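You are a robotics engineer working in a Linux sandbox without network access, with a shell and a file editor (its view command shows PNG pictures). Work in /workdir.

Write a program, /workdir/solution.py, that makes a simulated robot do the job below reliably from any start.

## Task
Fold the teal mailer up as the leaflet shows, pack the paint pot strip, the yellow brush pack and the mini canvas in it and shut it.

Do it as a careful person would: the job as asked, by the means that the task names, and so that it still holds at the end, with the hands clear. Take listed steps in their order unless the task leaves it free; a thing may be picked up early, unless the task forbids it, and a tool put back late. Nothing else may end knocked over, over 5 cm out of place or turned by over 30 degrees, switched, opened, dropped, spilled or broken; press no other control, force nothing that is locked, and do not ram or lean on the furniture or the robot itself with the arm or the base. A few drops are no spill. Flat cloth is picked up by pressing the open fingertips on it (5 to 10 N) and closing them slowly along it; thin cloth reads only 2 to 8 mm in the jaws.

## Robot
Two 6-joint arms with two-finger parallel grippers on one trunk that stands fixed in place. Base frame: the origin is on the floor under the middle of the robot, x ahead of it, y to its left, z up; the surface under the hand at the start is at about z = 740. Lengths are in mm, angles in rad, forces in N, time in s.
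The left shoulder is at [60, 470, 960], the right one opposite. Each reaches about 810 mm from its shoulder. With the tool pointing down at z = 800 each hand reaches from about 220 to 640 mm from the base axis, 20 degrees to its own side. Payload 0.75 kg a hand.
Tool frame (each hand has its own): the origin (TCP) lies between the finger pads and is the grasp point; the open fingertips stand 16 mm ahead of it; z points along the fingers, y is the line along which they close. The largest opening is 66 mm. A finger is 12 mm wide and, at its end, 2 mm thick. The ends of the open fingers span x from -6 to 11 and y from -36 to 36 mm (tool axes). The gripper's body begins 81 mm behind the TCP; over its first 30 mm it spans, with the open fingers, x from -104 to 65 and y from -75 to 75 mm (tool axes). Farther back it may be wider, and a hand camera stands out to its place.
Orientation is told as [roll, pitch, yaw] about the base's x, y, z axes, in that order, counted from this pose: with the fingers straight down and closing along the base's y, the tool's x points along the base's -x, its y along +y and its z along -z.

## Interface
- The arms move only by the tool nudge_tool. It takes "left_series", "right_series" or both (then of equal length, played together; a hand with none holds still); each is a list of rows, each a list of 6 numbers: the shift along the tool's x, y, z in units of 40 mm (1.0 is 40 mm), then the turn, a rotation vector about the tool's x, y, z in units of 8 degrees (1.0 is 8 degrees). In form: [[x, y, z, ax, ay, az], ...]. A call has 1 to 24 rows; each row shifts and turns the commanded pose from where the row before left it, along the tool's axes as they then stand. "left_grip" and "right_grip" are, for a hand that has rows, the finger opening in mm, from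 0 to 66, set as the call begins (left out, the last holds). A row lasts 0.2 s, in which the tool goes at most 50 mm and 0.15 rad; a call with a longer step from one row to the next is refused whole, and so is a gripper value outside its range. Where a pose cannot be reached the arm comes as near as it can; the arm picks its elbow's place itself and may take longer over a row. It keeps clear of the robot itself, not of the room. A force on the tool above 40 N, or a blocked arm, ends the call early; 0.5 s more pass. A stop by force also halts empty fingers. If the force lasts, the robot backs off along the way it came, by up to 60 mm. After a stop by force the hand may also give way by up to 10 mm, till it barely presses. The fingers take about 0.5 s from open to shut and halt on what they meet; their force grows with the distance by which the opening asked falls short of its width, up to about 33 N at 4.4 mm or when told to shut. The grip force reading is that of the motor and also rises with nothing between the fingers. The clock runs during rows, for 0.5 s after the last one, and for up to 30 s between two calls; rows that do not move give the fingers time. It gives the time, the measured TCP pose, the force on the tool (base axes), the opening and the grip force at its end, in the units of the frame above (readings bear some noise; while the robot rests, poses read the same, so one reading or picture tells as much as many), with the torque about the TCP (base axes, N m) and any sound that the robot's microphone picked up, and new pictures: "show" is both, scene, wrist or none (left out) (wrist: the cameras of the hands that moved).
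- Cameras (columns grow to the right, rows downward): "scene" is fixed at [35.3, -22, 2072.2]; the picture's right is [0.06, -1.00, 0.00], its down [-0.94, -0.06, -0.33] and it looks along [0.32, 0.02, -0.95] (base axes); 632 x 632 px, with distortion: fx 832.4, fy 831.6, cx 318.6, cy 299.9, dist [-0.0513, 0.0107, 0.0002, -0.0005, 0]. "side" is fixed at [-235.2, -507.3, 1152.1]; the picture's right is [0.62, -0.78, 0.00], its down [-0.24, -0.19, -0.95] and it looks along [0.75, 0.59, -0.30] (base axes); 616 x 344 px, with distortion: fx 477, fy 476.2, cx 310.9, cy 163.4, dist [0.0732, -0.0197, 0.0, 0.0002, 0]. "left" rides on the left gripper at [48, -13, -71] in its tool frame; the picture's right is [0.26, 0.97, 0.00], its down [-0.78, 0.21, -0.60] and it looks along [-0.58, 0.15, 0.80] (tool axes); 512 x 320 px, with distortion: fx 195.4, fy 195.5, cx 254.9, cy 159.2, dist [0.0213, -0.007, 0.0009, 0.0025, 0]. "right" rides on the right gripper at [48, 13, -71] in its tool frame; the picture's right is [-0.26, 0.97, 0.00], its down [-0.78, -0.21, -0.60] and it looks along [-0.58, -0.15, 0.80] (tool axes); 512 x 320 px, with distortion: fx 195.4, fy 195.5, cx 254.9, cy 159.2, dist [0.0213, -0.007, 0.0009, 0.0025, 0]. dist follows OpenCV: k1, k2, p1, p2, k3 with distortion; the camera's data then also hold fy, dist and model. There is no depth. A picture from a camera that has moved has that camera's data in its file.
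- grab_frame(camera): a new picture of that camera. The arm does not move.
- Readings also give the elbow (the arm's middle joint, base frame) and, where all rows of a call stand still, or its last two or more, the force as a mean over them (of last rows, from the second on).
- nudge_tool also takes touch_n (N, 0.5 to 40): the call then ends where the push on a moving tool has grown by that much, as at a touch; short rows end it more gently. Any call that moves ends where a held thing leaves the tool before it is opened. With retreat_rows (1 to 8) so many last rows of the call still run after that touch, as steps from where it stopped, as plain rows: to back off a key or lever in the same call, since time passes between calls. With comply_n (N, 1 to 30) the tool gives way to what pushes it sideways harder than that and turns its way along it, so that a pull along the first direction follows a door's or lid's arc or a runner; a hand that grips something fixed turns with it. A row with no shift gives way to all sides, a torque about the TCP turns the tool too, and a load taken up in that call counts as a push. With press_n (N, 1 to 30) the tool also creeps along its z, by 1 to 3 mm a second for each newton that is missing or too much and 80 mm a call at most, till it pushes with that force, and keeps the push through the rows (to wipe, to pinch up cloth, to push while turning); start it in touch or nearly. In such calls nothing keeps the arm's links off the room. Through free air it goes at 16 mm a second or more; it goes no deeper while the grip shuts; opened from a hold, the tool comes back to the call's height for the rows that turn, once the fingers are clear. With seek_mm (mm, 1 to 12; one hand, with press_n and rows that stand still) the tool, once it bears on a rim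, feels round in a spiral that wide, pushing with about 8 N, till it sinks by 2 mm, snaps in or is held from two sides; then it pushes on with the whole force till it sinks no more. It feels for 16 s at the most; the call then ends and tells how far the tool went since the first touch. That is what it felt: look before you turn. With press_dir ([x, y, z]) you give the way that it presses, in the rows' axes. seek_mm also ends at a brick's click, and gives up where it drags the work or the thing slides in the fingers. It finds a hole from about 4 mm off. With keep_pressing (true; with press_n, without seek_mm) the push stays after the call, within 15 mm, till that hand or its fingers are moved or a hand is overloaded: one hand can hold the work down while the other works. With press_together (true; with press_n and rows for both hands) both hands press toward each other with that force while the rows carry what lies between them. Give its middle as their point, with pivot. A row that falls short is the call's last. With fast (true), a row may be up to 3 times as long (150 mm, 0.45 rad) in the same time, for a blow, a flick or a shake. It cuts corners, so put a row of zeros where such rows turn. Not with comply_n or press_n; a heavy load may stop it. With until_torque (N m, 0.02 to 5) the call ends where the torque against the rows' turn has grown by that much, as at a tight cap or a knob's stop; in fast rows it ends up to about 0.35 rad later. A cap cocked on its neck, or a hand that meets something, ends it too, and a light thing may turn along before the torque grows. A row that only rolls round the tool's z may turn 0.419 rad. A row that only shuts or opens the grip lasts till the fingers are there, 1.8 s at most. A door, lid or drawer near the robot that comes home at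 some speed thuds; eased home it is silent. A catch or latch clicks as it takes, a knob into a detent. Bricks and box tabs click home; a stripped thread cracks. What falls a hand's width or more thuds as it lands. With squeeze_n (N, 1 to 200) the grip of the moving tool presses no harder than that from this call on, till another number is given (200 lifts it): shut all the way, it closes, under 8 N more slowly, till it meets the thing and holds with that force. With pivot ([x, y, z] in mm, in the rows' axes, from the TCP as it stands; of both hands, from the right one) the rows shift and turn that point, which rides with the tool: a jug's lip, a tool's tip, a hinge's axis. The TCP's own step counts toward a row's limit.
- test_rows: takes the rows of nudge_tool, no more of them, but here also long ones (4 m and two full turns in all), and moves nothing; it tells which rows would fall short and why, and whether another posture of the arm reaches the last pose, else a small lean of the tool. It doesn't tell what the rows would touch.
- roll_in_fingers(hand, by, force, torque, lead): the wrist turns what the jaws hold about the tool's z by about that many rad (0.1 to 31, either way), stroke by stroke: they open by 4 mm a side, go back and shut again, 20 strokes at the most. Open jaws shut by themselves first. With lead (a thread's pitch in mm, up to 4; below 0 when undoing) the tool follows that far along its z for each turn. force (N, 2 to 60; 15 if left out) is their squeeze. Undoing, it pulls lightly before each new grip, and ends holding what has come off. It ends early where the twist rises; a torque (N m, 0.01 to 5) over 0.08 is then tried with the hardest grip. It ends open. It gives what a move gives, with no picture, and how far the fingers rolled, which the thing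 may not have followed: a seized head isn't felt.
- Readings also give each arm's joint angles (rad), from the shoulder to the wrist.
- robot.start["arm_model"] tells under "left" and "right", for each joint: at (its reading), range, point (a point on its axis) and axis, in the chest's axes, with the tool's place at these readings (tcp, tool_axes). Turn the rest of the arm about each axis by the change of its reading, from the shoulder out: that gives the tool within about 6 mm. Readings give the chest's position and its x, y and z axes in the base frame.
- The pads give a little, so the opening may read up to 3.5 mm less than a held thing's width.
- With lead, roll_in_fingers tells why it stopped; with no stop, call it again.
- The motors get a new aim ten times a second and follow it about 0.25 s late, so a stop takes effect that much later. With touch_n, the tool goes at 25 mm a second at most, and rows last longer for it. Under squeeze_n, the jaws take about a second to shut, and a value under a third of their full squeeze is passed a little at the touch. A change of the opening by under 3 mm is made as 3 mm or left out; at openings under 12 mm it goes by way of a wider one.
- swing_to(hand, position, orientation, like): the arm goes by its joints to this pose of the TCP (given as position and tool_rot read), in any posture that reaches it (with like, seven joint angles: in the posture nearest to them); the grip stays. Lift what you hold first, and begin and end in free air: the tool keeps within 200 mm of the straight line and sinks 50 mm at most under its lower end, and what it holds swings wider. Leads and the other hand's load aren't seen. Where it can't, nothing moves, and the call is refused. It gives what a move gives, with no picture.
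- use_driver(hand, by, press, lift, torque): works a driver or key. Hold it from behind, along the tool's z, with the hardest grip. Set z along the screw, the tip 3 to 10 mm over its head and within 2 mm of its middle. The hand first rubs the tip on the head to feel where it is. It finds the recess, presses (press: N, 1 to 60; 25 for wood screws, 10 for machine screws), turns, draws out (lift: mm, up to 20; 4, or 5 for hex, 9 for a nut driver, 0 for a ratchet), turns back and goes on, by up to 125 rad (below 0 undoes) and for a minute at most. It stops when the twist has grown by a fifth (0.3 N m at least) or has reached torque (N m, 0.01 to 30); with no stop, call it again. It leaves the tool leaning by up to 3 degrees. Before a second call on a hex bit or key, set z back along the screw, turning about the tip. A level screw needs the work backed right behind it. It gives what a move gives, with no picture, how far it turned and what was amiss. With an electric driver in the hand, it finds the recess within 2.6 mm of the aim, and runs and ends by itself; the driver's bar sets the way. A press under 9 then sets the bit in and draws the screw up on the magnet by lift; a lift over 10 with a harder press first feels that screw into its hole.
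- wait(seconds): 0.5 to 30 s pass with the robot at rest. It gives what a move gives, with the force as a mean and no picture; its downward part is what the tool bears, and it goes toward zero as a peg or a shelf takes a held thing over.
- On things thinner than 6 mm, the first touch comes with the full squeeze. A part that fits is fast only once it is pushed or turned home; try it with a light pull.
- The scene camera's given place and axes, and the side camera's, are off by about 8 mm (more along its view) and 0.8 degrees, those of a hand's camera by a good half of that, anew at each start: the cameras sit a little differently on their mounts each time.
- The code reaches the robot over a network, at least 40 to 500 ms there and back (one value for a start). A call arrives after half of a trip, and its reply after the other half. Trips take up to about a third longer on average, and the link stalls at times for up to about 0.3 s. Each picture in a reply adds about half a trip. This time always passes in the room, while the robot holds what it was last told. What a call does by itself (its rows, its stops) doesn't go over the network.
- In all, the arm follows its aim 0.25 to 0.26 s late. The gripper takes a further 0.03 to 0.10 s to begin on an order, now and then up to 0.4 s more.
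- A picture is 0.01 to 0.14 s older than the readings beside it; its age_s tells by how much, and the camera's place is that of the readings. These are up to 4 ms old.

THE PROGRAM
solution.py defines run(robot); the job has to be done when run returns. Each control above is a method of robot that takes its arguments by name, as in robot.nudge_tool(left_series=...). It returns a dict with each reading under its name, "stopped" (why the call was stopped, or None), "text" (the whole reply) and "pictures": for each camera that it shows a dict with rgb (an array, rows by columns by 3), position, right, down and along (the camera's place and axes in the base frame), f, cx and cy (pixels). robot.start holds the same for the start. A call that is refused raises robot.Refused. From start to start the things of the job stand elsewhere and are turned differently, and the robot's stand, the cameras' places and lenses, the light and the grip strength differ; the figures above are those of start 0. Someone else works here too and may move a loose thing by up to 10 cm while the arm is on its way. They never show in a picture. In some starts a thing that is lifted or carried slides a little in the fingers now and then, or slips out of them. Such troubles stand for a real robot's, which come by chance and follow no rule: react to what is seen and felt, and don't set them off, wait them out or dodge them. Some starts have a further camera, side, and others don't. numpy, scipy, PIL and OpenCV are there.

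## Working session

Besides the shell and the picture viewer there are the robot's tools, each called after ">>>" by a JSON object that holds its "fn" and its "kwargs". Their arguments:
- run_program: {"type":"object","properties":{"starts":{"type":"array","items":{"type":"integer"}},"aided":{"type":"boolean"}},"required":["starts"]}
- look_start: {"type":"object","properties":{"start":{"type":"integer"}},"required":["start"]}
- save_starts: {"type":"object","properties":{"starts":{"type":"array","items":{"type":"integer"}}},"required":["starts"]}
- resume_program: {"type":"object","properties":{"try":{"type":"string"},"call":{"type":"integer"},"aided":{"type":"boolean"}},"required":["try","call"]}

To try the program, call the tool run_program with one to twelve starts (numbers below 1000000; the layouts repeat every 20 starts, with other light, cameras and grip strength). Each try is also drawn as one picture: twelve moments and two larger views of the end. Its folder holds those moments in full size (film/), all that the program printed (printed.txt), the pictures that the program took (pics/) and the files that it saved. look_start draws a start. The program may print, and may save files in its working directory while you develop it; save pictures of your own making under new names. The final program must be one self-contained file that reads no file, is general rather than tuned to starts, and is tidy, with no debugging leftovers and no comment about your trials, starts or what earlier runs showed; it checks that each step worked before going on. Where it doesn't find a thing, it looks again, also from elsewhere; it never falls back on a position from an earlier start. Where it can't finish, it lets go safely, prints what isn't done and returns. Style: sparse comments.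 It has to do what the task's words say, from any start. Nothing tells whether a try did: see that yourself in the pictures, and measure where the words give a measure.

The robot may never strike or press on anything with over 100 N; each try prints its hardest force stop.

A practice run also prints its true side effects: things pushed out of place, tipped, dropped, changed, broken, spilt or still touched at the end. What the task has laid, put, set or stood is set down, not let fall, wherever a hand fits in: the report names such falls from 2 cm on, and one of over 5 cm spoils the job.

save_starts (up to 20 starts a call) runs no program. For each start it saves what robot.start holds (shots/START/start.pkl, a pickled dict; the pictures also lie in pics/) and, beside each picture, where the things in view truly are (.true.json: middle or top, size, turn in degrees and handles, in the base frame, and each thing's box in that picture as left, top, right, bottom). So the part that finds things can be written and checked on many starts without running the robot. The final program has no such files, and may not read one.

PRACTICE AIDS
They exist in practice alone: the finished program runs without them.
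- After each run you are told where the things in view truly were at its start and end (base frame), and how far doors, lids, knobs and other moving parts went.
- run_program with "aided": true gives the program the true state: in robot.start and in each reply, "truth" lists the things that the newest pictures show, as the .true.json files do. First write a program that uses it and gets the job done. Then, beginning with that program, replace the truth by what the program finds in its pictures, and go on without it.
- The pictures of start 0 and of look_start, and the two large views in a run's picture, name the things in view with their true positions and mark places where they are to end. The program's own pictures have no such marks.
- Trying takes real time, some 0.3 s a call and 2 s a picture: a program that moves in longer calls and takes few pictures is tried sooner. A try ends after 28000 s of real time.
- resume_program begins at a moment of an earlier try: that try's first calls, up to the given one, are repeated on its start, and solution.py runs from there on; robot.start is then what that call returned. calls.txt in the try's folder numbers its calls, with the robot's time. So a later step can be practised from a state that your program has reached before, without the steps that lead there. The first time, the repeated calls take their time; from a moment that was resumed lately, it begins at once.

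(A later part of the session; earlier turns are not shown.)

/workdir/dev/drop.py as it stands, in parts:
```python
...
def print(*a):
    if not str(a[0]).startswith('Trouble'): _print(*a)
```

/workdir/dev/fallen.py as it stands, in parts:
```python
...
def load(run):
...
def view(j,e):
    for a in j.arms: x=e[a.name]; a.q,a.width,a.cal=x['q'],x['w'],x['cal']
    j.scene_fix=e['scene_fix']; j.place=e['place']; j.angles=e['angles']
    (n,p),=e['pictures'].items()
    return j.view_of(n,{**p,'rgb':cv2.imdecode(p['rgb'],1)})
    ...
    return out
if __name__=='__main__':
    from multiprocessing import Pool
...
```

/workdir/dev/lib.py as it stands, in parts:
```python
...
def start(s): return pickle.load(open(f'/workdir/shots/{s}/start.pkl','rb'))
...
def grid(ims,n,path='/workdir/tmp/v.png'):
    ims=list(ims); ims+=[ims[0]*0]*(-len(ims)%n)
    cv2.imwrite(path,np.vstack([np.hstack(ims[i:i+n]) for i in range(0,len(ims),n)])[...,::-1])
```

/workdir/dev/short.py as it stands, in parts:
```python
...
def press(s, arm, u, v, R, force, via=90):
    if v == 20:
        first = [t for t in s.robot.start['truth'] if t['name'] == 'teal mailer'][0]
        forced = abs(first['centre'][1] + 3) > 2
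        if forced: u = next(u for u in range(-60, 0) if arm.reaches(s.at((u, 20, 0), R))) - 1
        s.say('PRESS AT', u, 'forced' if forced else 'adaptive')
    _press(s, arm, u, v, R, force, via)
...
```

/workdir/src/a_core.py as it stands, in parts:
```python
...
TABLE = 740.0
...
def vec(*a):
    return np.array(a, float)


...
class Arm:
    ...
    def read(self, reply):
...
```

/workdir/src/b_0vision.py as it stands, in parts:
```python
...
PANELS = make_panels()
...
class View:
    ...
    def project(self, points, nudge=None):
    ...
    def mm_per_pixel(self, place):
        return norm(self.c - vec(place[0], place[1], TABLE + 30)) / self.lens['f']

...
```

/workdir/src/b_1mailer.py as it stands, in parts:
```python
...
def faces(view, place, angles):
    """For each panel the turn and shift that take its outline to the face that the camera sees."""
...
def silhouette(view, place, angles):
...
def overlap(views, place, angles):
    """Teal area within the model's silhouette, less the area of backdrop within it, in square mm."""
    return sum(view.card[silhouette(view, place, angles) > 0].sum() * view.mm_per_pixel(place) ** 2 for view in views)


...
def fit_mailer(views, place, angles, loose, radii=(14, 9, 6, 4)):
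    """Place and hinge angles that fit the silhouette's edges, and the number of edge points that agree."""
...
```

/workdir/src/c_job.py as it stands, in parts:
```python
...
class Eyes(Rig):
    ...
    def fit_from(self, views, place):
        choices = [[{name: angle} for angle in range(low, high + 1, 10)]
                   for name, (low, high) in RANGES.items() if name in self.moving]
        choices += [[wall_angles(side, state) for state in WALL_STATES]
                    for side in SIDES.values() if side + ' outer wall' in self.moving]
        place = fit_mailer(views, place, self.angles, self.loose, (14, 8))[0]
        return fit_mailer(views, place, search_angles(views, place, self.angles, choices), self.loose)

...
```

```bash
cd /workdir; dev/sum 095_start220 095_start224 | cut -c1-170; cat dev/fallen.py | head -40; cat dev/lib.py | head -40
```

```text
== 095_start220
13 cal [364.2 44.6 -6. ] [1.3 1.1 0.5]
38 aside paint pot st [364 44 -6] err[0 1 0] 
60 aside yellow brush [364 44 -6] err[0 1 0] 
83 aside mini canvas [364 44 -6] err[0 1 0] 
96 placing blank [332 3 1] err[0 0 0] 
119 raising wing [333 4 0] err[0 0 0] llw=10/7
143 raising wing [334 4 1] err[0 0 0] llw=43/41
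192 back wall [332 5 -3] err[0 0 0] bw=89/88 lbe=-44/-44 llw=5/3 rbe=-44/-43
203 placing blank agai [407 9 -1] err[1 1 0] 
230 creasing front wal [408 8 -2] err[1 1 0] fw=24/21
269 front wall [412 7 -3] err[1 0 0] fw=97/95 lfe=-43/-43 rfe=-43/-42
310 right ears [413 8 -2] err[1 1 0] fw=90/87 rfe=90/91 rbe=88/90
349 left ears [414 7 -4] err[1 1 0] lfe=88/94 lbe=88/90
382 left side wall [415 7 -5] err[0 -1 0] low=90/94 lwt=80/77 liw=99/96
416 right side wall [413 6 -5] err[1 -1 1] row=90/88 rwt=80/92 riw=99/100
443 packing paint pot [413 6 -5] err[1 0 1] item [27. -1.] yaw 0 z12 tilt 0
470 packing yellow bru [409 6 -5] err[0 0 0] item [-12. 4.] yaw 0 z11 tilt 0
475 locate mc [318. -449. 0. 0. 740.] err [1. -2.] 0 z0 tilt 0 sc 0.00 5
504 packing mini canva [409 6 -5] err[0 0 1] item [6. 4.] yaw 0 z29 tilt 5
532 tuck flap [406 8 -6] err[1 0 0] tf=65/67
559 left wing of lid [405 7 -6] err[1 0 0] llw=91/93
587 right wing of lid [404 8 -6] err[1 0 1] rlw=91/50
614 right wing of lid [404 8 -6] err[1 -1 0] rlw=94/43
640 right wing of lid [403 8 -7] err[2 0 0] rlw=96/25
640 HALT tries
== 095_start224
13 cal [328.2 44.6 27.2] [0.3 -0.5 0.4]
38 aside paint pot st [328 45 27] err[0 0 0] 
59 aside yellow brush [328 45 27] err[0 0 0] 
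83 aside mini canvas [328 45 27] err[0 0 0] 
94 placing blank [331 -6 1] err[0 0 0] 
117 raising wing [332 -5 1] err[0 1 0] llw=41/37
163 back wall [328 -3 -3] err[1 1 0] bw=87/87 lbe=-44/-42 llw=5/4 rbe=-44/-45
177 placing blank agai [408 11 1] err[1 -1 0] 
206 creasing front wal [409 10 1] err[0 0 0] fw=25/21
238 front wall [415 9 0] err[1 0 0] fw=94/94 lfe=-36/-36 rfe=-36/-36
274 right ears [415 6 -1] err[0 0 0] rfe=87/88 rbe=88/90
311 left ears [416 6 -2] err[1 0 0] lfe=89/86 lbe=84/87
344 left side wall [419 7 -3] err[0 0 0] low=90/89 lwt=80/82 liw=99/96
378 right side wall [420 6 -3] err[1 0 0] row=90/89 rwt=80/85 riw=99/96
383 locate pps [453. 451. 0. 0. 740.] err [-3. 1.] 0 z1 tilt 0 sc 0.00 5
412 packing paint pot [419 6 -3] err[1 0 0] item [26. 1.] yaw 0 z12 tilt 0
440 packing yellow bru [416 7 -3] err[0 1 0] item [-12. -3.] yaw 0 z11 tilt 0
445 locate mc [317. -452. 0. 0. 740.] err [0. -1.] 0 z0 tilt 0 sc 0.00 5
475 packing mini canva [416 6 -3] err[1 1 0] item [3. -3.] yaw 0 z29 tilt 5
504 tuck flap [415 8 -3] err[0 0 0] tf=65/65
532 left wing of lid [413 7 -3] err[1 1 0] llw=92/88
561 right wing of lid [412 7 -3] err[1 0 0] rlw=93/88
577 lowering lid [412 7 -3] err[2 2 0] lid=50/52 llw=92/78
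577 HALT stop
exec(open('/workdir/dev/lib.py').read())
import base64, zlib
def load(run):
    L=pickle.load(open(f'/workdir/runs/{run}/log.pkl','rb'))
    f=glob.glob(f'/workdir/runs/{run}/state_*.txt')[0]
    d=pickle.loads(zlib.decompress(base64.b64decode(open(f).read().split("'")[1])))
    j=Job.__new__(Job)
    for h in ('left','right'):
        a=Arm.__new__(Arm); a.__dict__.update(d[h]); setattr(j,h,a)
    j.arms=j.left,j.right
    return L,j
def view(j,e):
    for a in j.arms: x=e[a.name]; a.q,a.width,a.cal=x['q'],x['w'],x['cal']
    j.scene_fix=e['scene_fix']; j.place=e['place']; j.angles=e['angles']
    (n,p),=e['pictures'].items()
    return j.view_of(n,{**p,'rgb':cv2.imdecode(p['rgb'],1)})
def true(L,k,name):
    for e in L[k::-1]:
        for t in e['truth'] or []:
            if t['name']==name:
                f=L[k]['fix']; return np.r_[rz(f[2])[:2,:2]@t['centre'][:2]+f[:2],t['centre'][2]],t['yaw']+f[2],t['tilt']
def draw(v,name,place):
    p,R=lying(name,place); im=np.clip(v.rgb,0,255).astype(np.uint8).copy()
    c=v.project(p)
    cv2.polylines(im,[cv2.convexHull(np.int32(v.project(p+(CUBE*bulk(name))@R.T)))],True,(255,0,255),1)
    s=int(np.clip(100*v.lens['f']/max(v.depth(p),50),40,150))
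    return cv2.resize(cv2.getRectSubPix(im,(2*s,2*s),(float(c[0]),float(c[1]))),(200,200))
NAMES={'pps':STRIP,'ybp':BRUSHES,'mc':CANVAS}
def cases(run):
    L,j=load(run); idx={e['n']:k for k,e in enumerate(L)}; earlier=[]
    for l in open(f'/workdir/runs/{run}/lines.txt'):
        w=l.split()
        if len(w)<3 or w[1] not in('spot','locate'): continue
        k=idx[int(w[0])]; name=NAMES[w[2]]
        if w[1]=='spot':
            ks=[i for i in range(k-3,k+1) if L[i]['pictures'] and L[i]['where'][-1]=='spot']
            if len(ks)!=2 or ks[1]-ks[0]!=2 or ks[1]==k: continue
            if 'lay_in_tray' in sum([e['where'] for e in L[ks[0]-3:ks[0]]],[]) or 'set_down' in L[ks[0]-1]['where']: earlier=[]
            ks=ks+earlier; earlier=ks if '-k' in sys.argv else earlier
        else:
import pickle, json, glob, sys, time
for f in sorted(glob.glob('/workdir/src/[a-h]_*.py')): exec(compile(open(f).read(), f, 'exec'))
np.set_printoptions(precision=1, suppress=True, linewidth=200)
def start(s): return pickle.load(open(f'/workdir/shots/{s}/start.pkl','rb'))
def truth(s,cam='scene'):
    t=json.load(open(f'/workdir/shots/{s}/pics/000_{cam}.true.json')); t=t if isinstance(t,list) else t.get('things',t)
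    return {e['name']:e for e in t}
def rawview(p): return View(p,p['position'],camera_axes(p))
def grid(ims,n,path='/workdir/tmp/v.png'):
    ims=list(ims); ims+=[ims[0]*0]*(-len(ims)%n)
    cv2.imwrite(path,np.vstack([np.hstack(ims[i:i+n]) for i in range(0,len(ims),n)])[...,::-1])
```

```bash
cd /workdir; cat > dev/wing.py <<'E'
exec(open('/workdir/dev/fallen.py').read().split('def true')[0])
L,j=load(sys.argv[1]); idx={e['n']:k for k,e in enumerate(L)}
ims=[]
for n in map(int,sys.argv[2:]):
    k=idx[n]; es=L[k-2:k+1]; vs=[view(j,e) for e in es]
    nxt=L[k+1] if k+1<len(L) else L[k]
    j.loose=es[0]['loose']; print(j.loose, {a:round(b) for a,b in nxt['angles'].items()})
    for t in range(0,111,10):
        a={**nxt['angles'],'right lid wing':t}
        print(t,[int(overlap([v],nxt['place'],a)) for v in vs])
    for v in vs:
        im=np.clip(v.rgb,0,255).astype(np.uint8).copy()
        for name,(R,t) in faces(v,nxt['place'],nxt['angles']).items():
            if 'lid' in name or 'flap' in name: cv2.polylines(im,[np.int32(v.project(PANELS[name].corners@R[:,:2].T+t))],True,(255,0,255),1)
        c=v.project(vec(*nxt['place'][:2],TABLE+80))
        f=lambda im: cv2.resize(cv2.getRectSubPix(im,(240,240),(float(c[0]),float(c[1]))),(400,400))
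        ims+=[f(im),f(np.uint8(np.dstack([np.clip(v.card*127+128,0,255)]*3)))]
grid(ims[0::2]+ims[1::2],3)
E
python3 dev/wing.py 095_start220 587; cat src/b_0vision.py | head -120
```

```text
{'tuck flap', 'right lid wing', 'left lid wing'} {'front wall': 90, 'back wall': 90, 'lid': 0, 'tuck flap': 65, 'left front ear': 90, 'left back ear': 90, 'left outer wall': 90, 'left wall top': 81, 'left inner wall': 98, 'left lid wing': 92, 'right front ear': 90, 'right back ear': 90, 'right outer wall': 90, 'right wall top': 81, 'right inner wall': 98, 'right lid wing': 50}
0 [7484, 10079, 13988]
10 [7484, 10101, 15488]
20 [7495, 10091, 16401]
30 [7539, 10099, 16497]
40 [7512, 9982, 16497]
50 [7427, 9747, 16497]
60 [7353, 9613, 16497]
70 [7293, 9518, 16572]
80 [7305, 9561, 16572]
90 [7308, 9666, 16492]
100 [7408, 9886, 16492]
110 [7512, 10098, 16492]


CARD = 2.7
HALF_OUTLINE = [(-110, 0), (-113, 7), (-120, 10), (-120, 101), (-117.8, 102), (-116, 133), (-102, 157), (-67, 157),
                (-61.5, 155), (-61.5, 163), (-58, 164), (-55, 226.7), (55, 226.7), (58, 164), (61.5, 163),
                (61.5, 155), (67, 157), (102, 157), (116, 133), (118, 102), (122, 95), (125, 100), (129, 107.5),
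                (136, 117), (148, 127.5), (172, 141.5), (216, 141.5), (233, 94), (240.5, 93), (241, 88), (274, 88),
                (283, 85.5), (289.5, 79), (292, 70), (292, 0)]
OUTLINE = np.array(HALF_OUTLINE + [(u, -v) for u, v in HALF_OUTLINE[-2:0:-1]], float)

SIDES = {1: 'left', -1: 'right'}


class Panel:
    """A panel of the flat blank: u runs from the front wall to the lid, v to the left."""

    def __init__(self, parent, hinge, outward, outline):
        self.parent, self.outline = parent, np.array(outline, float)
        self.corners = np.concatenate([np.linspace(a, b, int(norm(b - a) / 60) + 1, endpoint=False)
                                       for a, b in zip(self.outline, np.roll(self.outline, -1, 0))])
        self.hinge, self.outward = vec(*hinge, CARD / 2), vec(*outward, 0)


def make_panels():
    whole = lambda half: half + [(u, -v) for u, v in half[::-1] if v]
    panels = {
        'base': Panel(None, (0, 0), (0, 0), whole([(-61.5, 103.2), (61.5, 103.2)])),
        'front wall': Panel('base', (-61.5, 0), (-1, 0),
                            whole([(-110, 0), (-113, 7), (-120, 10), (-120, 100), (-61.5, 100)])),
        'back wall': Panel('base', (61.5, 0), (1, 0), whole([(61.5, 100), (120.4, 100)])),
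        'lid': Panel('back wall', (120.4, 0), (1, 0), whole([(120.4, 92), (240.2, 92)])),
        'tuck flap': Panel('lid', (240.2, 0), (1, 0), whole([(240.2, 88), (274, 88), (283, 85.5), (289.5, 79),
                                                             (292, 70)]))}
    ear = [(64, 100), (67, 157), (102, 157), (116, 133), (118, 100)]
    wing = [(123, 92), (125, 100), (129, 107.5), (136, 117), (148, 127.5), (172, 141.5), (216, 141.5), (233, 92)]
    for s, side in SIDES.items():
        for name, parent, hinge, outline in (
                ('front ear', 'front wall', 100, [(-u, v) for u, v in ear]),
                ('back ear', 'back wall', 100, ear),
                ('outer wall', 'base', 103.2, [(-61.5, 103.2), (-61.5, 162.4), (61.5, 162.4), (61.5, 103.2)]),
                ('wall top', side + ' outer wall', 162.4, [(-60, 162.4), (-58, 169.1), (58, 169.1), (60, 162.4)]),
                ('inner wall', side + ' wall top', 169.1, [(-58, 169.1), (-55, 226.7), (55, 226.7), (58, 169.1)]),
                ('lid wing', 'lid', 92, wing)):
            panels[side + ' ' + name] = Panel(parent, (0, s * hinge), (0, s), [(u, s * v) for u, v in outline])
    return panels


PANELS = make_panels()


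def folded(angles):
    """For each panel the turn and shift that take it from the flat blank to its folded place."""
    frames = {'base': (np.eye(3), np.zeros(3))}
    for name, panel in PANELS.items():
        if panel.parent:
            R, t = frames[panel.parent]
            E = turn(1, -panel.outward[0] * np.radians(angles.get(name, 0))) if panel.outward[0] else \
                turn(0, panel.outward[1] * np.radians(angles.get(name, 0)))
            frames[name] = R @ E, t + R @ (panel.hinge - E @ panel.hinge)
    return frames


def colour_features(rgb):
    """Red over blue, green over red and brightness, as logarithms."""
    r, g, b = np.log(rgb + 10).transpose(2, 0, 1)
    return np.dstack([r - b, g - r, (r + g + b) / 3])


class View:
    """A picture with the best known pose of its camera. card is 1 on teal, -1 on the backdrop and near 0 elsewhere."""

    def __init__(self, picture, place, axes):
        self.lens = {k: picture[k] for k in ('f', 'cx', 'cy')}
        self.lens.update(fy=picture.get('fy', picture['f']), dist=picture.get('dist', np.zeros(5)))
        self.c, self.R = place, axes
        self.rgb = cv2.GaussianBlur(picture['rgb'].astype(np.float32), (0, 0), 0.7)
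        self.table = self.table_colour()
        warm, _, light = (colour_features(self.rgb) - self.table).transpose(2, 0, 1)
        teal = (self.rgb[..., 1] - self.rgb[..., 0]) / (self.rgb[..., 1] + self.rgb[..., 0] + 20)
        backdrop = (teal < 0.03) & (((warm > -0.17) & (light > -1.1)) | (light > -0.2))
        self.card = np.float32(np.where(teal > 0.12, 1, np.where(backdrop, -1, 0.1 * (light < -1.4))))

    def hide(self, balls):
        """Leaves out what lies behind these balls."""
        hidden = np.zeros(self.card.shape, np.uint8)
        for middle, radius in balls:
            if self.depth(middle) > 1.2 * radius:
                cv2.circle(hidden, tuple(int(x) for x in np.clip(self.project(middle), -9000, 9000)),
                           int(self.lens['f'] * radius / self.depth(middle)), 1, -1)
        self.card[hidden > 0], self.rgb[hidden > 0] = 0, 0

    def project(self, points, nudge=None):
        c, R = (self.c, self.R) if nudge is None else (self.c + nudge[:3], expm(nudge[3:]) @ self.R)
        X = (points - c) @ R
        depth = np.maximum(X[..., 2], 1)
        x, y = X[..., 0] / depth, X[..., 1] / depth
        k1, k2, p1, p2, k3 = self.lens['dist']
        r2 = np.minimum(x * x + y * y, 3.2)
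        g = 1 + r2 * (k1 + r2 * (k2 + r2 * k3))
        return np.stack([self.lens['f'] * (x * g + 2 * p1 * x * y + p2 * (r2 + 2 * x * x)) + self.lens['cx'],
                         self.lens['fy'] * (y * g + p1 * (r2 + 2 * y * y) + 2 * p2 * x * y) + self.lens['cy']], -1)

    def depth(self, points):
        return (points - self.c) @ self.R[:, 2]

    def mm_per_pixel(self, place):
        return norm(self.c - vec(place[0], place[1], TABLE + 30)) / self.lens['f']

    def nudge(self, d):
        self.c, self.R = self.c + d[:3], expm(d[3:]) @ self.R

    def table_colour(self):
        features = colour_features(self.rgb[::4, ::4]).reshape(-1, 3)
        warm, green, light = features.T
        table = (warm > 0.25) & (warm < 1.2) & (green < 0) & (green > -0.45) & (light > 4.4)
        return np.float32(np.median(features[table], 0) if table.sum() > 200 else (0.5, -0.2, 5))

    def from_above(self, image, middle, half, res, z):
        """The image as it lies on the level z: rows run along x, columns along y."""
        ticks = np.arange(-half, half + 1e-6, res)
```

View /workdir/tmp/v.png

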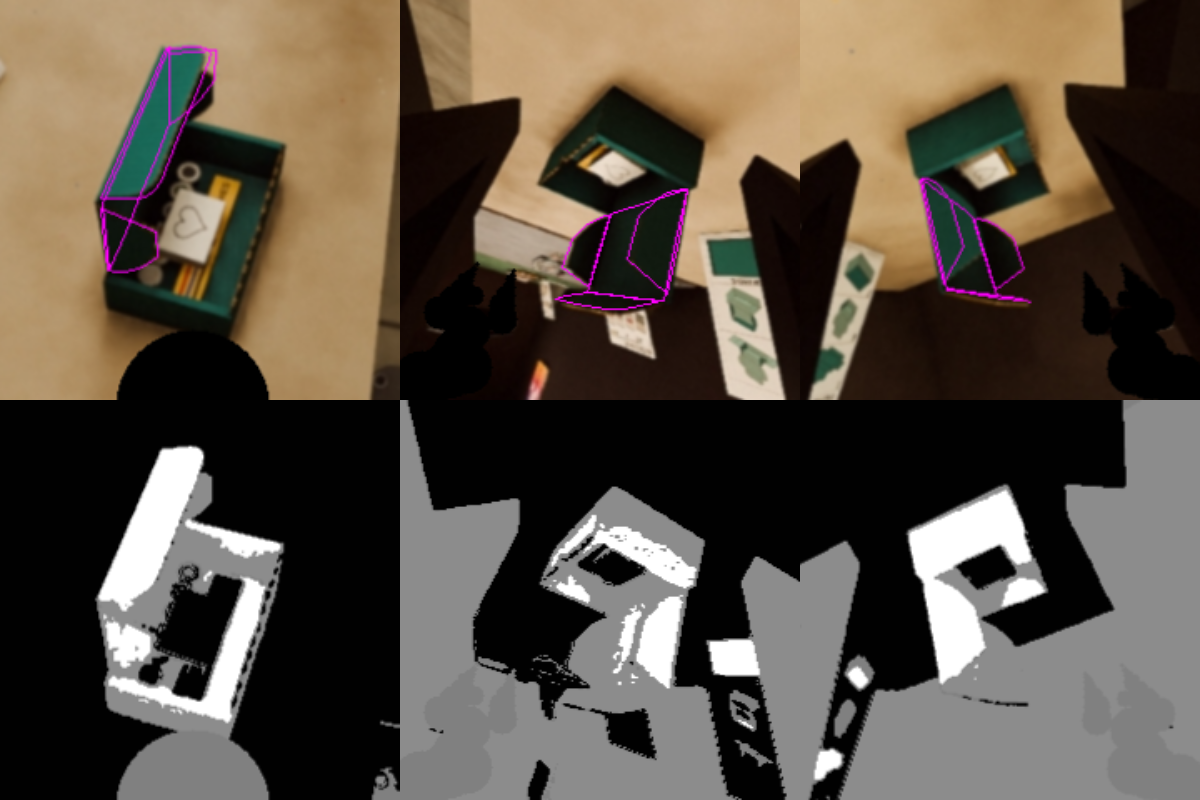

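```bash
cd /workdir; cat > dev/wing2.py <<'E'
exec(open('/workdir/dev/fallen.py').read().split('def true')[0])
import re
def truth_at(L,k):
    T={}
    for e in L[:k+1]:
        for t in e['truth'] or []:
            if 'now' in t: T[t['name'].replace('teal mailer ','')]=(t['now'],e['n'])
    return T
def cases(run):
    L,j=load(run); idx={e['n']:k for k,e in enumerate(L)}
    for l in open(f'/workdir/runs/{run}/lines.txt'):
        m=re.match(r'(\d+) (tuck flap|left wing of|right wing of|lowering)',l)
        if m:
            k=idx[int(m[1])]; es=L[k-2:k+1]
            if not all(e['pictures'] for e in es): continue
            yield run,m[2],j,[view(j,e) for e in es],es[0],truth_at(L,k)
if __name__=='__main__':
  for run in sys.argv[1:]:
    for run,what,j,vs,e,T in cases(run):
        o='%s %s true '%(run,what)+' '.join('%s=%.0f(%d)'%(n,T[n][0],e['n']-T[n][1]) for n in ('lid','back wall','tuck flap','left lid wing','right lid wing') if n in T)
        print(o)
        for extra in (set(),{'lid'}):
            j.angles=dict(e['angles']); j.loose=e['loose']|extra
            j.moving={'tuck flap':{'tuck flap'},'left wing of':{'left lid wing'},'right wing of':{'right lid wing'},'lowering':{'lid'}}[what]
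            p,a,n=j.fit_from(vs,e['place'])
            print('   ',extra,np.round(p),n,{k:round(a[k]) for k in ('lid','back wall','tuck flap','left lid wing','right lid wing')})
E
python3 dev/wing2.py 095_start220 095_start224
```

```text
095_start220 tuck flap true lid=-1(4) back wall=89(6) tuck flap=65(4) left lid wing=3(-2) right lid wing=0(-2)
    set() [406.   8.  -6.] 637 {'lid': 1, 'back wall': 88, 'tuck flap': 68, 'left lid wing': 1, 'right lid wing': 0}
    {'lid'} [406.   8.  -6.] 637 {'lid': 2, 'back wall': 87, 'tuck flap': 67, 'left lid wing': 2, 'right lid wing': 0}
095_start220 left wing of true lid=-5(9) back wall=89(5) tuck flap=65(3) left lid wing=91(-2) right lid wing=0(-2)
    set() [405.   7.  -6.] 693 {'lid': 0, 'back wall': 88, 'tuck flap': 68, 'left lid wing': 92, 'right lid wing': 0}
    {'lid'} [405.   7.  -6.] 691 {'lid': 0, 'back wall': 88, 'tuck flap': 68, 'left lid wing': 92, 'right lid wing': 0}
095_start220 right wing of true lid=-6(9) back wall=89(5) tuck flap=65(9) left lid wing=91(-2) right lid wing=91(-2)
    set() [404.   8.  -6.] 681 {'lid': 0, 'back wall': 88, 'tuck flap': 65, 'left lid wing': 92, 'right lid wing': 50}
    {'lid'} [404.   8.  -6.] 674 {'lid': -1, 'back wall': 89, 'tuck flap': 65, 'left lid wing': 92, 'right lid wing': 50}
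095_start220 right wing of true lid=-4(9) back wall=89(5) tuck flap=65(9) left lid wing=91(-2) right lid wing=94(-2)
    set() [404.   8.  -6.] 647 {'lid': 0, 'back wall': 89, 'tuck flap': 65, 'left lid wing': 92, 'right lid wing': 43}
    {'lid'} [404.   8.  -6.] 654 {'lid': -1, 'back wall': 89, 'tuck flap': 65, 'left lid wing': 92, 'right lid wing': 44}
095_start220 right wing of true lid=-3(9) back wall=89(5) tuck flap=65(9) left lid wing=91(-2) right lid wing=96(-2)
    set() [403.   8.  -6.] 680 {'lid': 0, 'back wall': 88, 'tuck flap': 65, 'left lid wing': 91, 'right lid wing': 25}
    {'lid'} [403.   8.  -6.] 694 {'lid': -1, 'back wall': 88, 'tuck flap': 65, 'left lid wing': 91, 'right lid wing': 25}
095_start224 tuck flap true lid=-1(4) back wall=89(6) tuck flap=65(4) left lid wing=3(-2) right lid wing=0(-2)
    set() [415.   8.  -2.] 883 {'lid': -1, 'back wall': 88, 'tuck flap': 65, 'left lid wing': 1, 'right lid wing': 0}
    {'lid'} [415.   8.  -2.] 884 {'lid': -2, 'back wall': 89, 'tuck flap': 65, 'left lid wing': 1, 'right lid wing': 0}
095_start224 left wing of true lid=-4(9) back wall=89(5) tuck flap=65(3) left lid wing=92(-2) right lid wing=0(-2)
    set() [413.   7.  -3.] 915 {'lid': 0, 'back wall': 88, 'tuck flap': 64, 'left lid wing': 89, 'right lid wing': 0}
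    {'lid'} [413.   7.  -3.] 913 {'lid': -1, 'back wall': 88, 'tuck flap': 64, 'left lid wing': 88, 'right lid wing': 0}
095_start224 right wing of true lid=-4(9) back wall=89(5) tuck flap=65(9) left lid wing=92(-2) right lid wing=93(-2)
    set() [412.   7.  -3.] 883 {'lid': 0, 'back wall': 88, 'tuck flap': 64, 'left lid wing': 88, 'right lid wing': 88}
    {'lid'} [412.   7.  -3.] 870 {'lid': 1, 'back wall': 88, 'tuck flap': 64, 'left lid wing': 88, 'right lid wing': 87}
095_start224 lowering true lid=50(3) back wall=91(3) tuck flap=64(3) left lid wing=92(-2) right lid wing=92(-2)
    set() [412.   7.  -3.] 914 {'lid': 52, 'back wall': 90, 'tuck flap': 65, 'left lid wing': 78, 'right lid wing': 87}
    {'lid'} [412.   7.  -3.] 914 {'lid': 52, 'back wall': 90, 'tuck flap': 65, 'left lid wing': 78, 'right lid wing': 87}
```

```bash
cd /workdir; sed -i "s/for name,(R,t) in faces(v,nxt\['place'\],nxt\['angles'\]).items():/for name,(R,t) in faces(v,nxt['place'],{**nxt['angles'],'right lid wing':91}).items():/; s/if 'lid' in name or 'flap' in name: /if name=='right lid wing': /; s/(240,240)/(170,170)/" dev/wing.py; python3 dev/wing.py 095_start220 587 >/dev/null
```

```text
(no output)
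```

View /workdir/tmp/v.png

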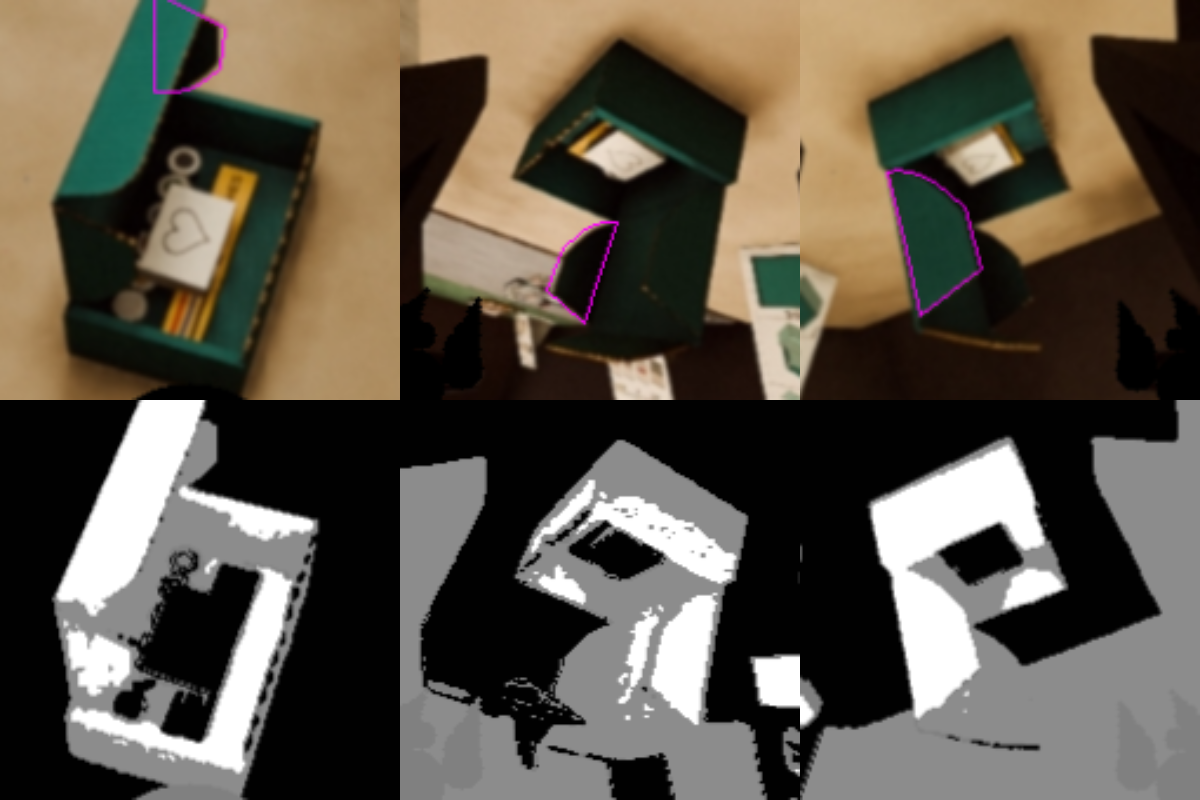

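```bash
cd /workdir; nproc; ls runs/*/log.pkl | wc -l; for r in runs/0[6-9]*/lines.txt; do n=$(grep -c "^[0-9]* right wing of" $r); [ $n -gt 0 ] && echo -n "$(dirname $r | cut -d/ -f2) "; done; echo; sed -n '/^def card_edges/,/^def /p' src/b_0vision.py; grep -n "\.card" src/*.py
```

```text
2
147
062_start19 062_start2 062_start5 069_start5 070_start1 070_start16 070_start6 070_start8 077_start10 077_start11 077_start12 077_start13 077_start14 078_start15 078_start17 078_start18 078_start20 078_start27 078_start29 089_start42 089_start44 089_start45 089_start46 089_start47 090_start48 090_start49 090_start50 090_start51 090_start52 090_start55 091_start49 091_start54 091_start56 091_start57 091_start59 095_start220 095_start224 
def card_edges(view, at, normal, radius):
    """Where the card ends and the backdrop begins, looked for along each outward normal."""
    d = np.arange(-radius - 3, radius + 3.01, 0.5)
    lines = at[:, None] + normal[:, None] * d[None, :, None]
    red, card = sample(view.rgb, lines)[..., 0], sample(view.card, lines)
    rise = (red[:, 8:-4] - red[:, 4:-8]) / (np.maximum(red[:, 12:], red[:, 8:-4]) + 60)
    inside = np.nan_to_num(card[:, :-12])
    shadow = (inside < 0.5) & (np.maximum.accumulate(inside, 1) > 0.9)
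    ok = (inside > 0.05) & ~shadow & (card[:, 12:] < -0.5)
    score = np.nan_to_num(rise) * (1 - 0.3 * (d[6:-6] / radius) ** 2)
    k, i = np.clip((score * ok).argmax(1), 1, score.shape[1] - 2), np.arange(len(at))
    a, b, c = score[i, k - 1], score[i, k], score[i, k + 1]
    offset = d[6:-6][k] + 0.25 * np.clip((c - a) / (2 * b - a - c + 1e-9), -1, 1)
    return ok[i, k] & (b > 0.08) & (b >= np.maximum(a, c)), at + normal * offset[:, None]


def fit_camera_to_blank(view, place, radii=(16, 11, 7, 4, 3, 3)):
src/b_0vision.py:81:        self.card = np.float32(np.where(teal > 0.12, 1, np.where(backdrop, -1, 0.1 * (light < -1.4))))
src/b_0vision.py:85:        hidden = np.zeros(self.card.shape, np.uint8)
src/b_0vision.py:90:        self.card[hidden > 0], self.rgb[hidden > 0] = 0, 0
src/b_0vision.py:150:    card = np.nan_to_num(view.from_above(view.card, middle, half, res, TABLE + CARD))
src/b_0vision.py:174:    red, card = sample(view.rgb, lines)[..., 0], sample(view.card, lines)
src/b_1mailer.py:25:    mask = np.zeros(view.card.shape, np.uint8)
src/b_1mailer.py:35:    return sum(view.card[silhouette(view, place, angles) > 0].sum() * view.mm_per_pixel(place) ** 2 for view in views)
src/b_1mailer.py:42:    card = np.nan_to_num(view.from_above(view.card, place, (n + pad) * res, res, z))
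```

```bash
cd /workdir; cat > dev/wing3.py <<'E'
exec(open('/workdir/dev/wing2.py').read().split("if __name__")[0])
cv2.setNumThreads(1)
def ov(vs,place,a,w):
    t=0
    for v,k in zip(vs,w):
        c=v.card[silhouette(v,place,a)>0]; t+=np.where((c>0.05)&(c<0.5),k,c).sum()*v.mm_per_pixel(place)**2
    return t
for run in sys.argv[1:]:
    try:
      for run,what,j,vs,e,T in cases(run):
        if what=='lowering': continue
        angles=dict(e['angles']); loose=set(e['loose'])
        if what=='tuck flap': what='fake'; name='right lid wing'; angles[name]=93; loose.add(name)
        else: name=what.split()[0]+' lid wing'
        place=fit_mailer(vs,e['place'],angles,loose,(14,8))[0]
        o='%s %-5s true %3.0f '%(run,what[:5],T[name][0])
        for w in ((.1,.1,.1),(.7,.1,.1),(.7,.4,.4)):
            ts=np.arange(0,101,10); s=np.array([ov(vs,place,{**angles,name:t},w)-4*abs(t-93) for t in ts]); s0=ov(vs,place,angles,w)
            o+='| best %3d gain %5d '%(ts[:8][s[:8].argmax()],s[:8].max()-s0)
        print(o,flush=True)
    except Exception as x: print(run,'err',x)
E
R=$(for r in runs/0[6-9]*/lines.txt; do grep -q "^[0-9]* right wing of" $r && dirname $r | cut -d/ -f2; done); time (echo $R | xargs -n 19 -P 2 env OMP_NUM_THREADS=1 OPENBLAS_NUM_THREADS=1 python3 dev/wing3.py > tmp/w3.txt); grep -v fake tmp/w3.txt | sort -k9,9nr | head -22;  echo; grep fake tmp/w3.txt | sort -k9,9n | head -10; wc -l tmp/w3.txt; grep err tmp/w3.txt
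```

```text
095_start220 right true  96 | best  30 gain   404 | best  30 gain   124 | best  30 gain   114 
062_start5 right true  29 | best  30 gain   364 | best  30 gain   420 | best  10 gain   658 
095_start220 right true  94 | best  30 gain   310 | best  30 gain     7 | best  30 gain   -41 
095_start220 right true  91 | best  30 gain   294 | best  30 gain    27 | best  30 gain    -9 
062_start19 right true  30 | best  30 gain   277 | best  30 gain   356 | best  30 gain   382 
078_start15 right true  92 | best  30 gain   176 | best  30 gain   176 | best  30 gain   148 
095_start220 left  true  91 | best  60 gain    24 | best  60 gain    62 | best  60 gain    70 
062_start2 left  true  91 | best  40 gain    10 | best  40 gain    13 | best  40 gain    38 
078_start17 right true  90 | best  40 gain     1 | best  40 gain     1 | best  40 gain    -1 
077_start11 right true  89 | best  30 gain    -3 | best  30 gain    -3 | best  40 gain   -58 
090_start48 left  true  93 | best  50 gain    -5 | best  50 gain    -8 | best  50 gain    -8 
090_start49 left  true  92 | best  70 gain    -5 | best  70 gain    -3 | best  70 gain    35 
078_start27 right true  91 | best  60 gain    -9 | best  60 gain    -9 | best  60 gain   -14 
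091_start49 left  true  92 | best  70 gain   -21 | best  70 gain   -21 | best  70 gain    28 
090_start55 right true  94 | best  50 gain   -23 | best  50 gain   -23 | best  50 gain   -23 
090_start50 right true  92 | best  40 gain   -57 | best  40 gain   -57 | best  50 gain   -79 
089_start44 right true  93 | best  60 gain   -60 | best  60 gain   -62 | best  60 gain   -62 
070_start1 right true  94 | best  60 gain   -63 | best  60 gain   -63 | best  60 gain   -63 
091_start56 right true  93 | best  70 gain   -85 | best  70 gain   -85 | best  70 gain   -85 
089_start47 right true  96 | best  70 gain  -100 | best  70 gain  -100 | best  70 gain   -97 
062_start5 right true  88 | best  60 gain  -101 | best  60 gain  -101 | best   0 gain   -63 
070_start6 right true  90 | best  40 gain  -110 | best  40 gain  -110 | best  40 gain  -110 

062_start5 fake  true   0 | best   0 gain  3463 | best   0 gain  3465 | best   0 gain  4394 
077_start11 fake  true   0 | best   0 gain  4696 | best   0 gain  4704 | best   0 gain  4775 
078_start20 fake  true   0 | best   0 gain  4733 | best   0 gain  4761 | best   0 gain  4970 
070_start6 fake  true   0 | best   0 gain  4849 | best   0 gain  4867 | best   0 gain  4970 
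095_start220 fake  true   0 | best   0 gain  4970 | best   0 gain  4970 | best   0 gain  5040 
089_start46 fake  true   0 | best   0 gain  4980 | best   0 gain  4988 | best   0 gain  4988 
062_start2 fake  true   0 | best   0 gain  4994 | best   0 gain  5039 | best   0 gain  5039 
089_start45 fake  true   0 | best   0 gain  5024 | best   0 gain  5024 | best   0 gain  5027 
090_start49 fake  true   0 | best   0 gain  5088 | best   0 gain  5088 | best   0 gain  5096 
091_start59 fake  true   0 | best   0 gain  5096 | best   0 gain  5096 | best   0 gain  5100 
114 tmp/w3.txt
real	0m24.264s
user	0m46.747s
sys	0m0.807s
```

```bash
cd /workdir; ls runs/094_start224 runs/094_start224/pics | tail -32 | tr '\n' ' '; tail -48 runs/094_start224/calls.txt | cut -c1-220
```

```text
566_right.json 566_right.png 591_scene.json 591_scene.png 592_left.json 592_left.png 593_right.json 593_right.png 618_scene.json 618_scene.png 619_left.json 619_left.png 620_right.json 620_right.png 634_scene.json 634_scene.png 635_left.json 635_left.png 636_right.json 636_right.png 650_scene.json 650_scene.png 651_left.json 651_left.png 652_right.json 652_right.png 670_scene.json 670_scene.png 671_left.json 671_left.png 672_right.json 672_right.png 576 1117.0 s nudge_tool
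577 1118.3 s nudge_tool
578 1119.9 s nudge_tool
579 1121.3 s nudge_tool
580 1126.9 s wait
581 1128.5 s nudge_tool
582 1129.6 s nudge_tool
583 1133.2 s nudge_tool
584 1134.6 s nudge_tool
585 1134.7 s grab_frame
586 1134.8 s grab_frame
587 1134.9 s grab_frame
588 1139.7 s nudge_tool
589 1143.4 s nudge_tool
590 1145.6 s nudge_tool
591 1146.7 s nudge_tool
592 1147.9 s nudge_tool
593 1149.3 s nudge_tool
594 1150.8 s nudge_tool
595 1152.2 s nudge_tool
596 1157.8 s wait
597 1159.4 s nudge_tool
598 1160.6 s nudge_tool
599 1164.9 s nudge_tool
600 1165.9 s nudge_tool
601 1166.0 s grab_frame
602 1166.1 s grab_frame
603 1166.2 s grab_frame
604 1170.4 s nudge_tool
605 1174.8 s nudge_tool
606 1176.4 s nudge_tool
607 1179.1 s nudge_tool
608 1181.5 s nudge_tool
609 1182.9 s nudge_tool
610 1184.1 s nudge_tool
611 1185.3 s nudge_tool
612 1186.4 s nudge_tool
613 1187.8 s nudge_tool
614 1190.8 s nudge_tool
615 1192.4 s nudge_tool
616 1196.6 s nudge_tool
617 1201.2 s nudge_tool
618 1204.3 s nudge_tool
619 1208.3 s nudge_tool
620 1209.3 s nudge_tool
621 1209.4 s grab_frame
622 1209.5 s grab_frame
623 1209.6 s grab_frame
```

```bash
cd /workdir; python3 - <<'E'
import cv2,numpy as np
d='runs/094_start224/pics/'
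ims=[]
for n in (618,634,650,670):
    im=cv2.imread(d+'%d_scene.png'%n); ims.append(cv2.resize(im,(400,400),interpolation=cv2.INTER_AREA))
row2=[cv2.resize(cv2.imread(d+'%d_left.png'%(n+1)),(400,250),interpolation=cv2.INTER_AREA) for n in (618,634,650,670)]
cv2.imwrite('tmp/v.png',np.vstack([np.hstack(ims),np.hstack(row2)]))
E
grep -n grab_frame runs/094_start224/calls.txt | tail -13 | awk 'NR%3==0'; cat runs/094_start224/printed.txt; cat src/d_hands.py
```

```text
570:570 1105.7 s grab_frame
586:586 1134.8 s grab_frame
602:602 1166.1 s grab_frame
622:622 1209.5 s grab_frame


def on_panel(name, angles, u, v, z=CARD / 2):
    """A point of the flat blank in its folded place, and the axes of its panel."""
    R, t = folded(angles)[name]
    return R @ vec(u, v, z) + t, R


def touching(normal, R):
    """From the middle of the card to the middle of the shut fingertips that touch it on the side of normal."""
    return normal * (CARD / 2 + 2 * abs(normal @ R[:, 1]) + 6 * abs(normal @ R[:, 0]))


def jaw(R, way):
    """The direction in which the jaws open, on the side of way."""
    return R[:, 1] * np.sign(R[:, 1] @ way)


class Hands(Eyes):
    """Ways to hold the mailer and to move its panels. Paths give (point, tool axes, force) in the mailer's frame."""

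    def other(self, arm):
        return self.right if arm is self.left else self.left

    def pause(self, seconds):
        self.call('wait', seconds=seconds)

    def press(self, arm, u, v, R, force, via=90):
        """Holds a flat panel down with the shut fingertips."""
        self.move({arm: arm.route(self.at((u, v, via), R))}, grip={arm: 0}, free=True)
        self.reach({arm: self.at((u, v, 14), R)})
        self.move({arm: self.at((u, v, 3), R, -4 * UP)}, step=4)
        self.move({arm: self.at(self.tips(arm), R, -force * UP)}, step=4)

    def unpress(self, arm, lift=80):
        light = arm.goal.pushing()
        self.move({arm: [light, light.backed(12)]}, step=5, hold=0)
        self.move({arm: arm.goal.shifted(UP * lift)}, free=True)

    def before_wall(self, arm):
        return self.at((-100, 130 * arm.side, 105), hand(arm, -5, 15, 90))

    def clasp(self, arm, v=50, z=20, lean=20):
        """Holds the mailer down by its front wall, after drawing it back to its place if it has strayed."""
        grasp = lambda: self.at((-61.5, v * arm.side, z), hand(arm, 0, lean, 90))
        self.reach({arm: arm.route(self.before_wall(arm), grasp().backed(80 - z))}, grip={arm: 44}, tolerance=3)
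        self.reach({arm: grasp()}, step=12)
        self.pinch(arm, 'the front wall')
        if self.astray(BOX_PLACE, 20, 7):
            self.place = BOX_PLACE.copy()
            self.reach({arm: grasp()}, step=10)
            self.glance()
        self.move({arm: arm.pose().pushing(-15 * UP)}, step=4)

    def unclasp(self, arm):
        light = arm.goal.pushing()
        self.move({arm: light})
        self.move({arm: light}, grip={arm: 30}, hold=2)
        self.move({arm: [light.backed(80 - self.local(light.p)[2]), self.before_wall(arm)]}, step=20, free=True)

    def pinch(self, arm, what):
        self.move({arm: arm.goal}, grip={arm: 0}, hold=4)
        if not 0.7 < arm.width < 6:
            raise Failed('%s is not between the fingers' % what)

    def astray(self, place, mm, degrees):
        return norm(self.place[:2] - place[:2]) > mm or abs(self.place[2] - place[2]) > degrees

    def braced(self, arm, poses):
        """Paths for both hands: where the other one holds the mailer, it pushes back against these poses."""
        holder = self.other(arm)
        held = holder.goal
        if held.force[2] > -8:
            return {arm: poses}

        def toward_holder(pose):
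            push, way = pose.force * LEVEL, (held.p - pose.p) * LEVEL
            if push @ way <= 0:
                return pose
            across = np.cross(UP, push)
            return pose.pushing(pose.force + across * np.clip(0.7 * (across @ way) / (push @ way), -0.4, 0.4))

        poses = [toward_holder(pose) for pose in poses]
        return {arm: poses, holder: [held.pushing(held.force * UP - 0.55 * pose.force * LEVEL) for pose in poses]}

    def sweep(self, arm, path, stops, push=0.0, most=16, step=5, gain=0.4, before=0.0):
        """Follows path(angle) from stop to stop, with a push along it that grows as the tips lag."""
        way = lambda t: unit(path(t + 0.5)[0] - path(t - 0.5)[0])
        for first, last in zip(stops, stops[1:]):
            n, poses = max(1, int(abs(last - first) / step)), []
            for t, extra in zip(np.linspace(first, last, n + 1)[1:], np.linspace(before, push, n + 1)[1:]):
                p, R, force = path(t)
                poses.append(self.at(p, R, force + way(t) * extra))
            self.move(self.braced(arm, poses), step=30, hold=0)
            lag = (path(last)[0] - self.tips(arm)) @ way(last)
            before, push = push, np.clip(push + gain * lag, 0, most)
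        return before

    def ease(self, arm, path, stops, force=(0, 0, 0), step=5):
        """Goes back with a panel that springs back."""
        self.sweep(arm, lambda t: path(t)[:2] + (vec(*force),), stops, most=0, step=step)

    def bear_down(self, arm, end, pose, top, beside=(0, 0, 0), follow=None):
        """Presses the front (end -1) or back wall over to the angle top, so that it comes to rest upright."""
        now = 140
        for k in range(9):
            t = min(top, now + 9)
            paths = self.braced(arm, [pose(t, np.clip(8 + 5 * (top - now), 0, 17 if k else 12))])
            paths.update(follow(t) if follow else {})
            self.move(paths, step=4, hold=4 if k == 0 else 10 if now < top - 6 else 3)
            u, _, z = self.tips(arm) - beside
            u, z = end * u - 61.5, z - CARD / 2
            now = np.degrees(np.arctan2(z, u) % (2 * np.pi) + np.arcsin(min(1, 2.15 / np.hypot(u, z))))
            if now > top - 1.2:
                break
        self.move({arm: pose(top, 8)}, hold=0)
        self.pause(6)

    def let_go(self):
        """Takes the force off, opens the fingers and draws them out. A hand that pinches the card goes last."""
        for arm in sorted(self.arms, key=lambda arm: 0.7 < arm.width < 6):
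            opening = {arm: min(66, arm.width + 26)} if arm.width > 0.7 else None
            for distance in (0, 30, 80):
                for away in (arm.pose().backed(distance), arm.pose().shifted(UP * distance)):
                    with suppress(Failed, self.robot.Refused):
                        self.move({arm: away}, step=12, hold=2, grip=opening, squeeze_n=200)
                        break
```

View /workdir/tmp/v.png

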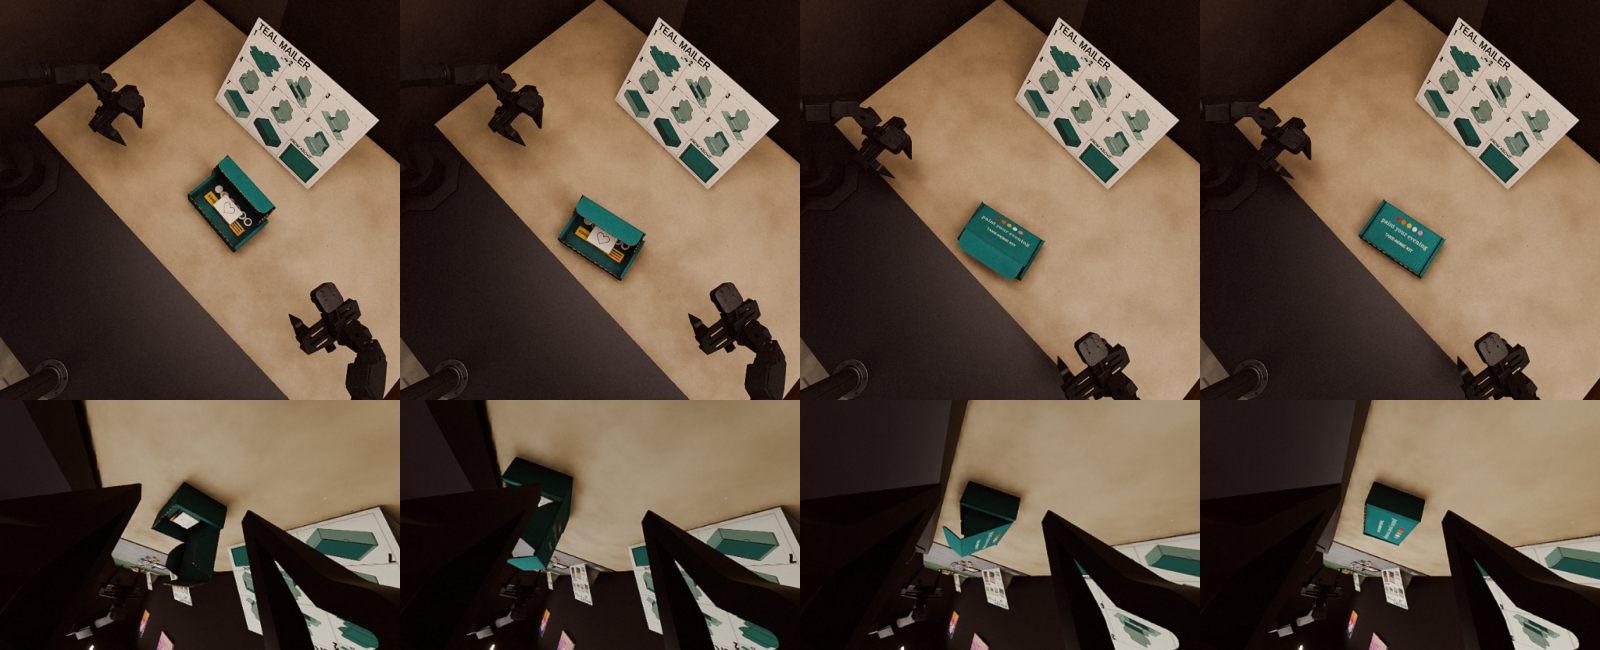

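```bash
cd /workdir; cat > solution.py <<'E'
def run(robot):
    print(robot.start['text'][:420])
    for c in ('scene', 'left', 'right'):
        r = robot.grab_frame(camera=c)
        print([(t['name'][-14:], t['centre'], t.get('now')) for t in r.get('truth', []) if 'lid' in t['name'] or 'flap' in t['name'] or t['name'] == 'teal mailer'])
E
```

```text
(no output)
```

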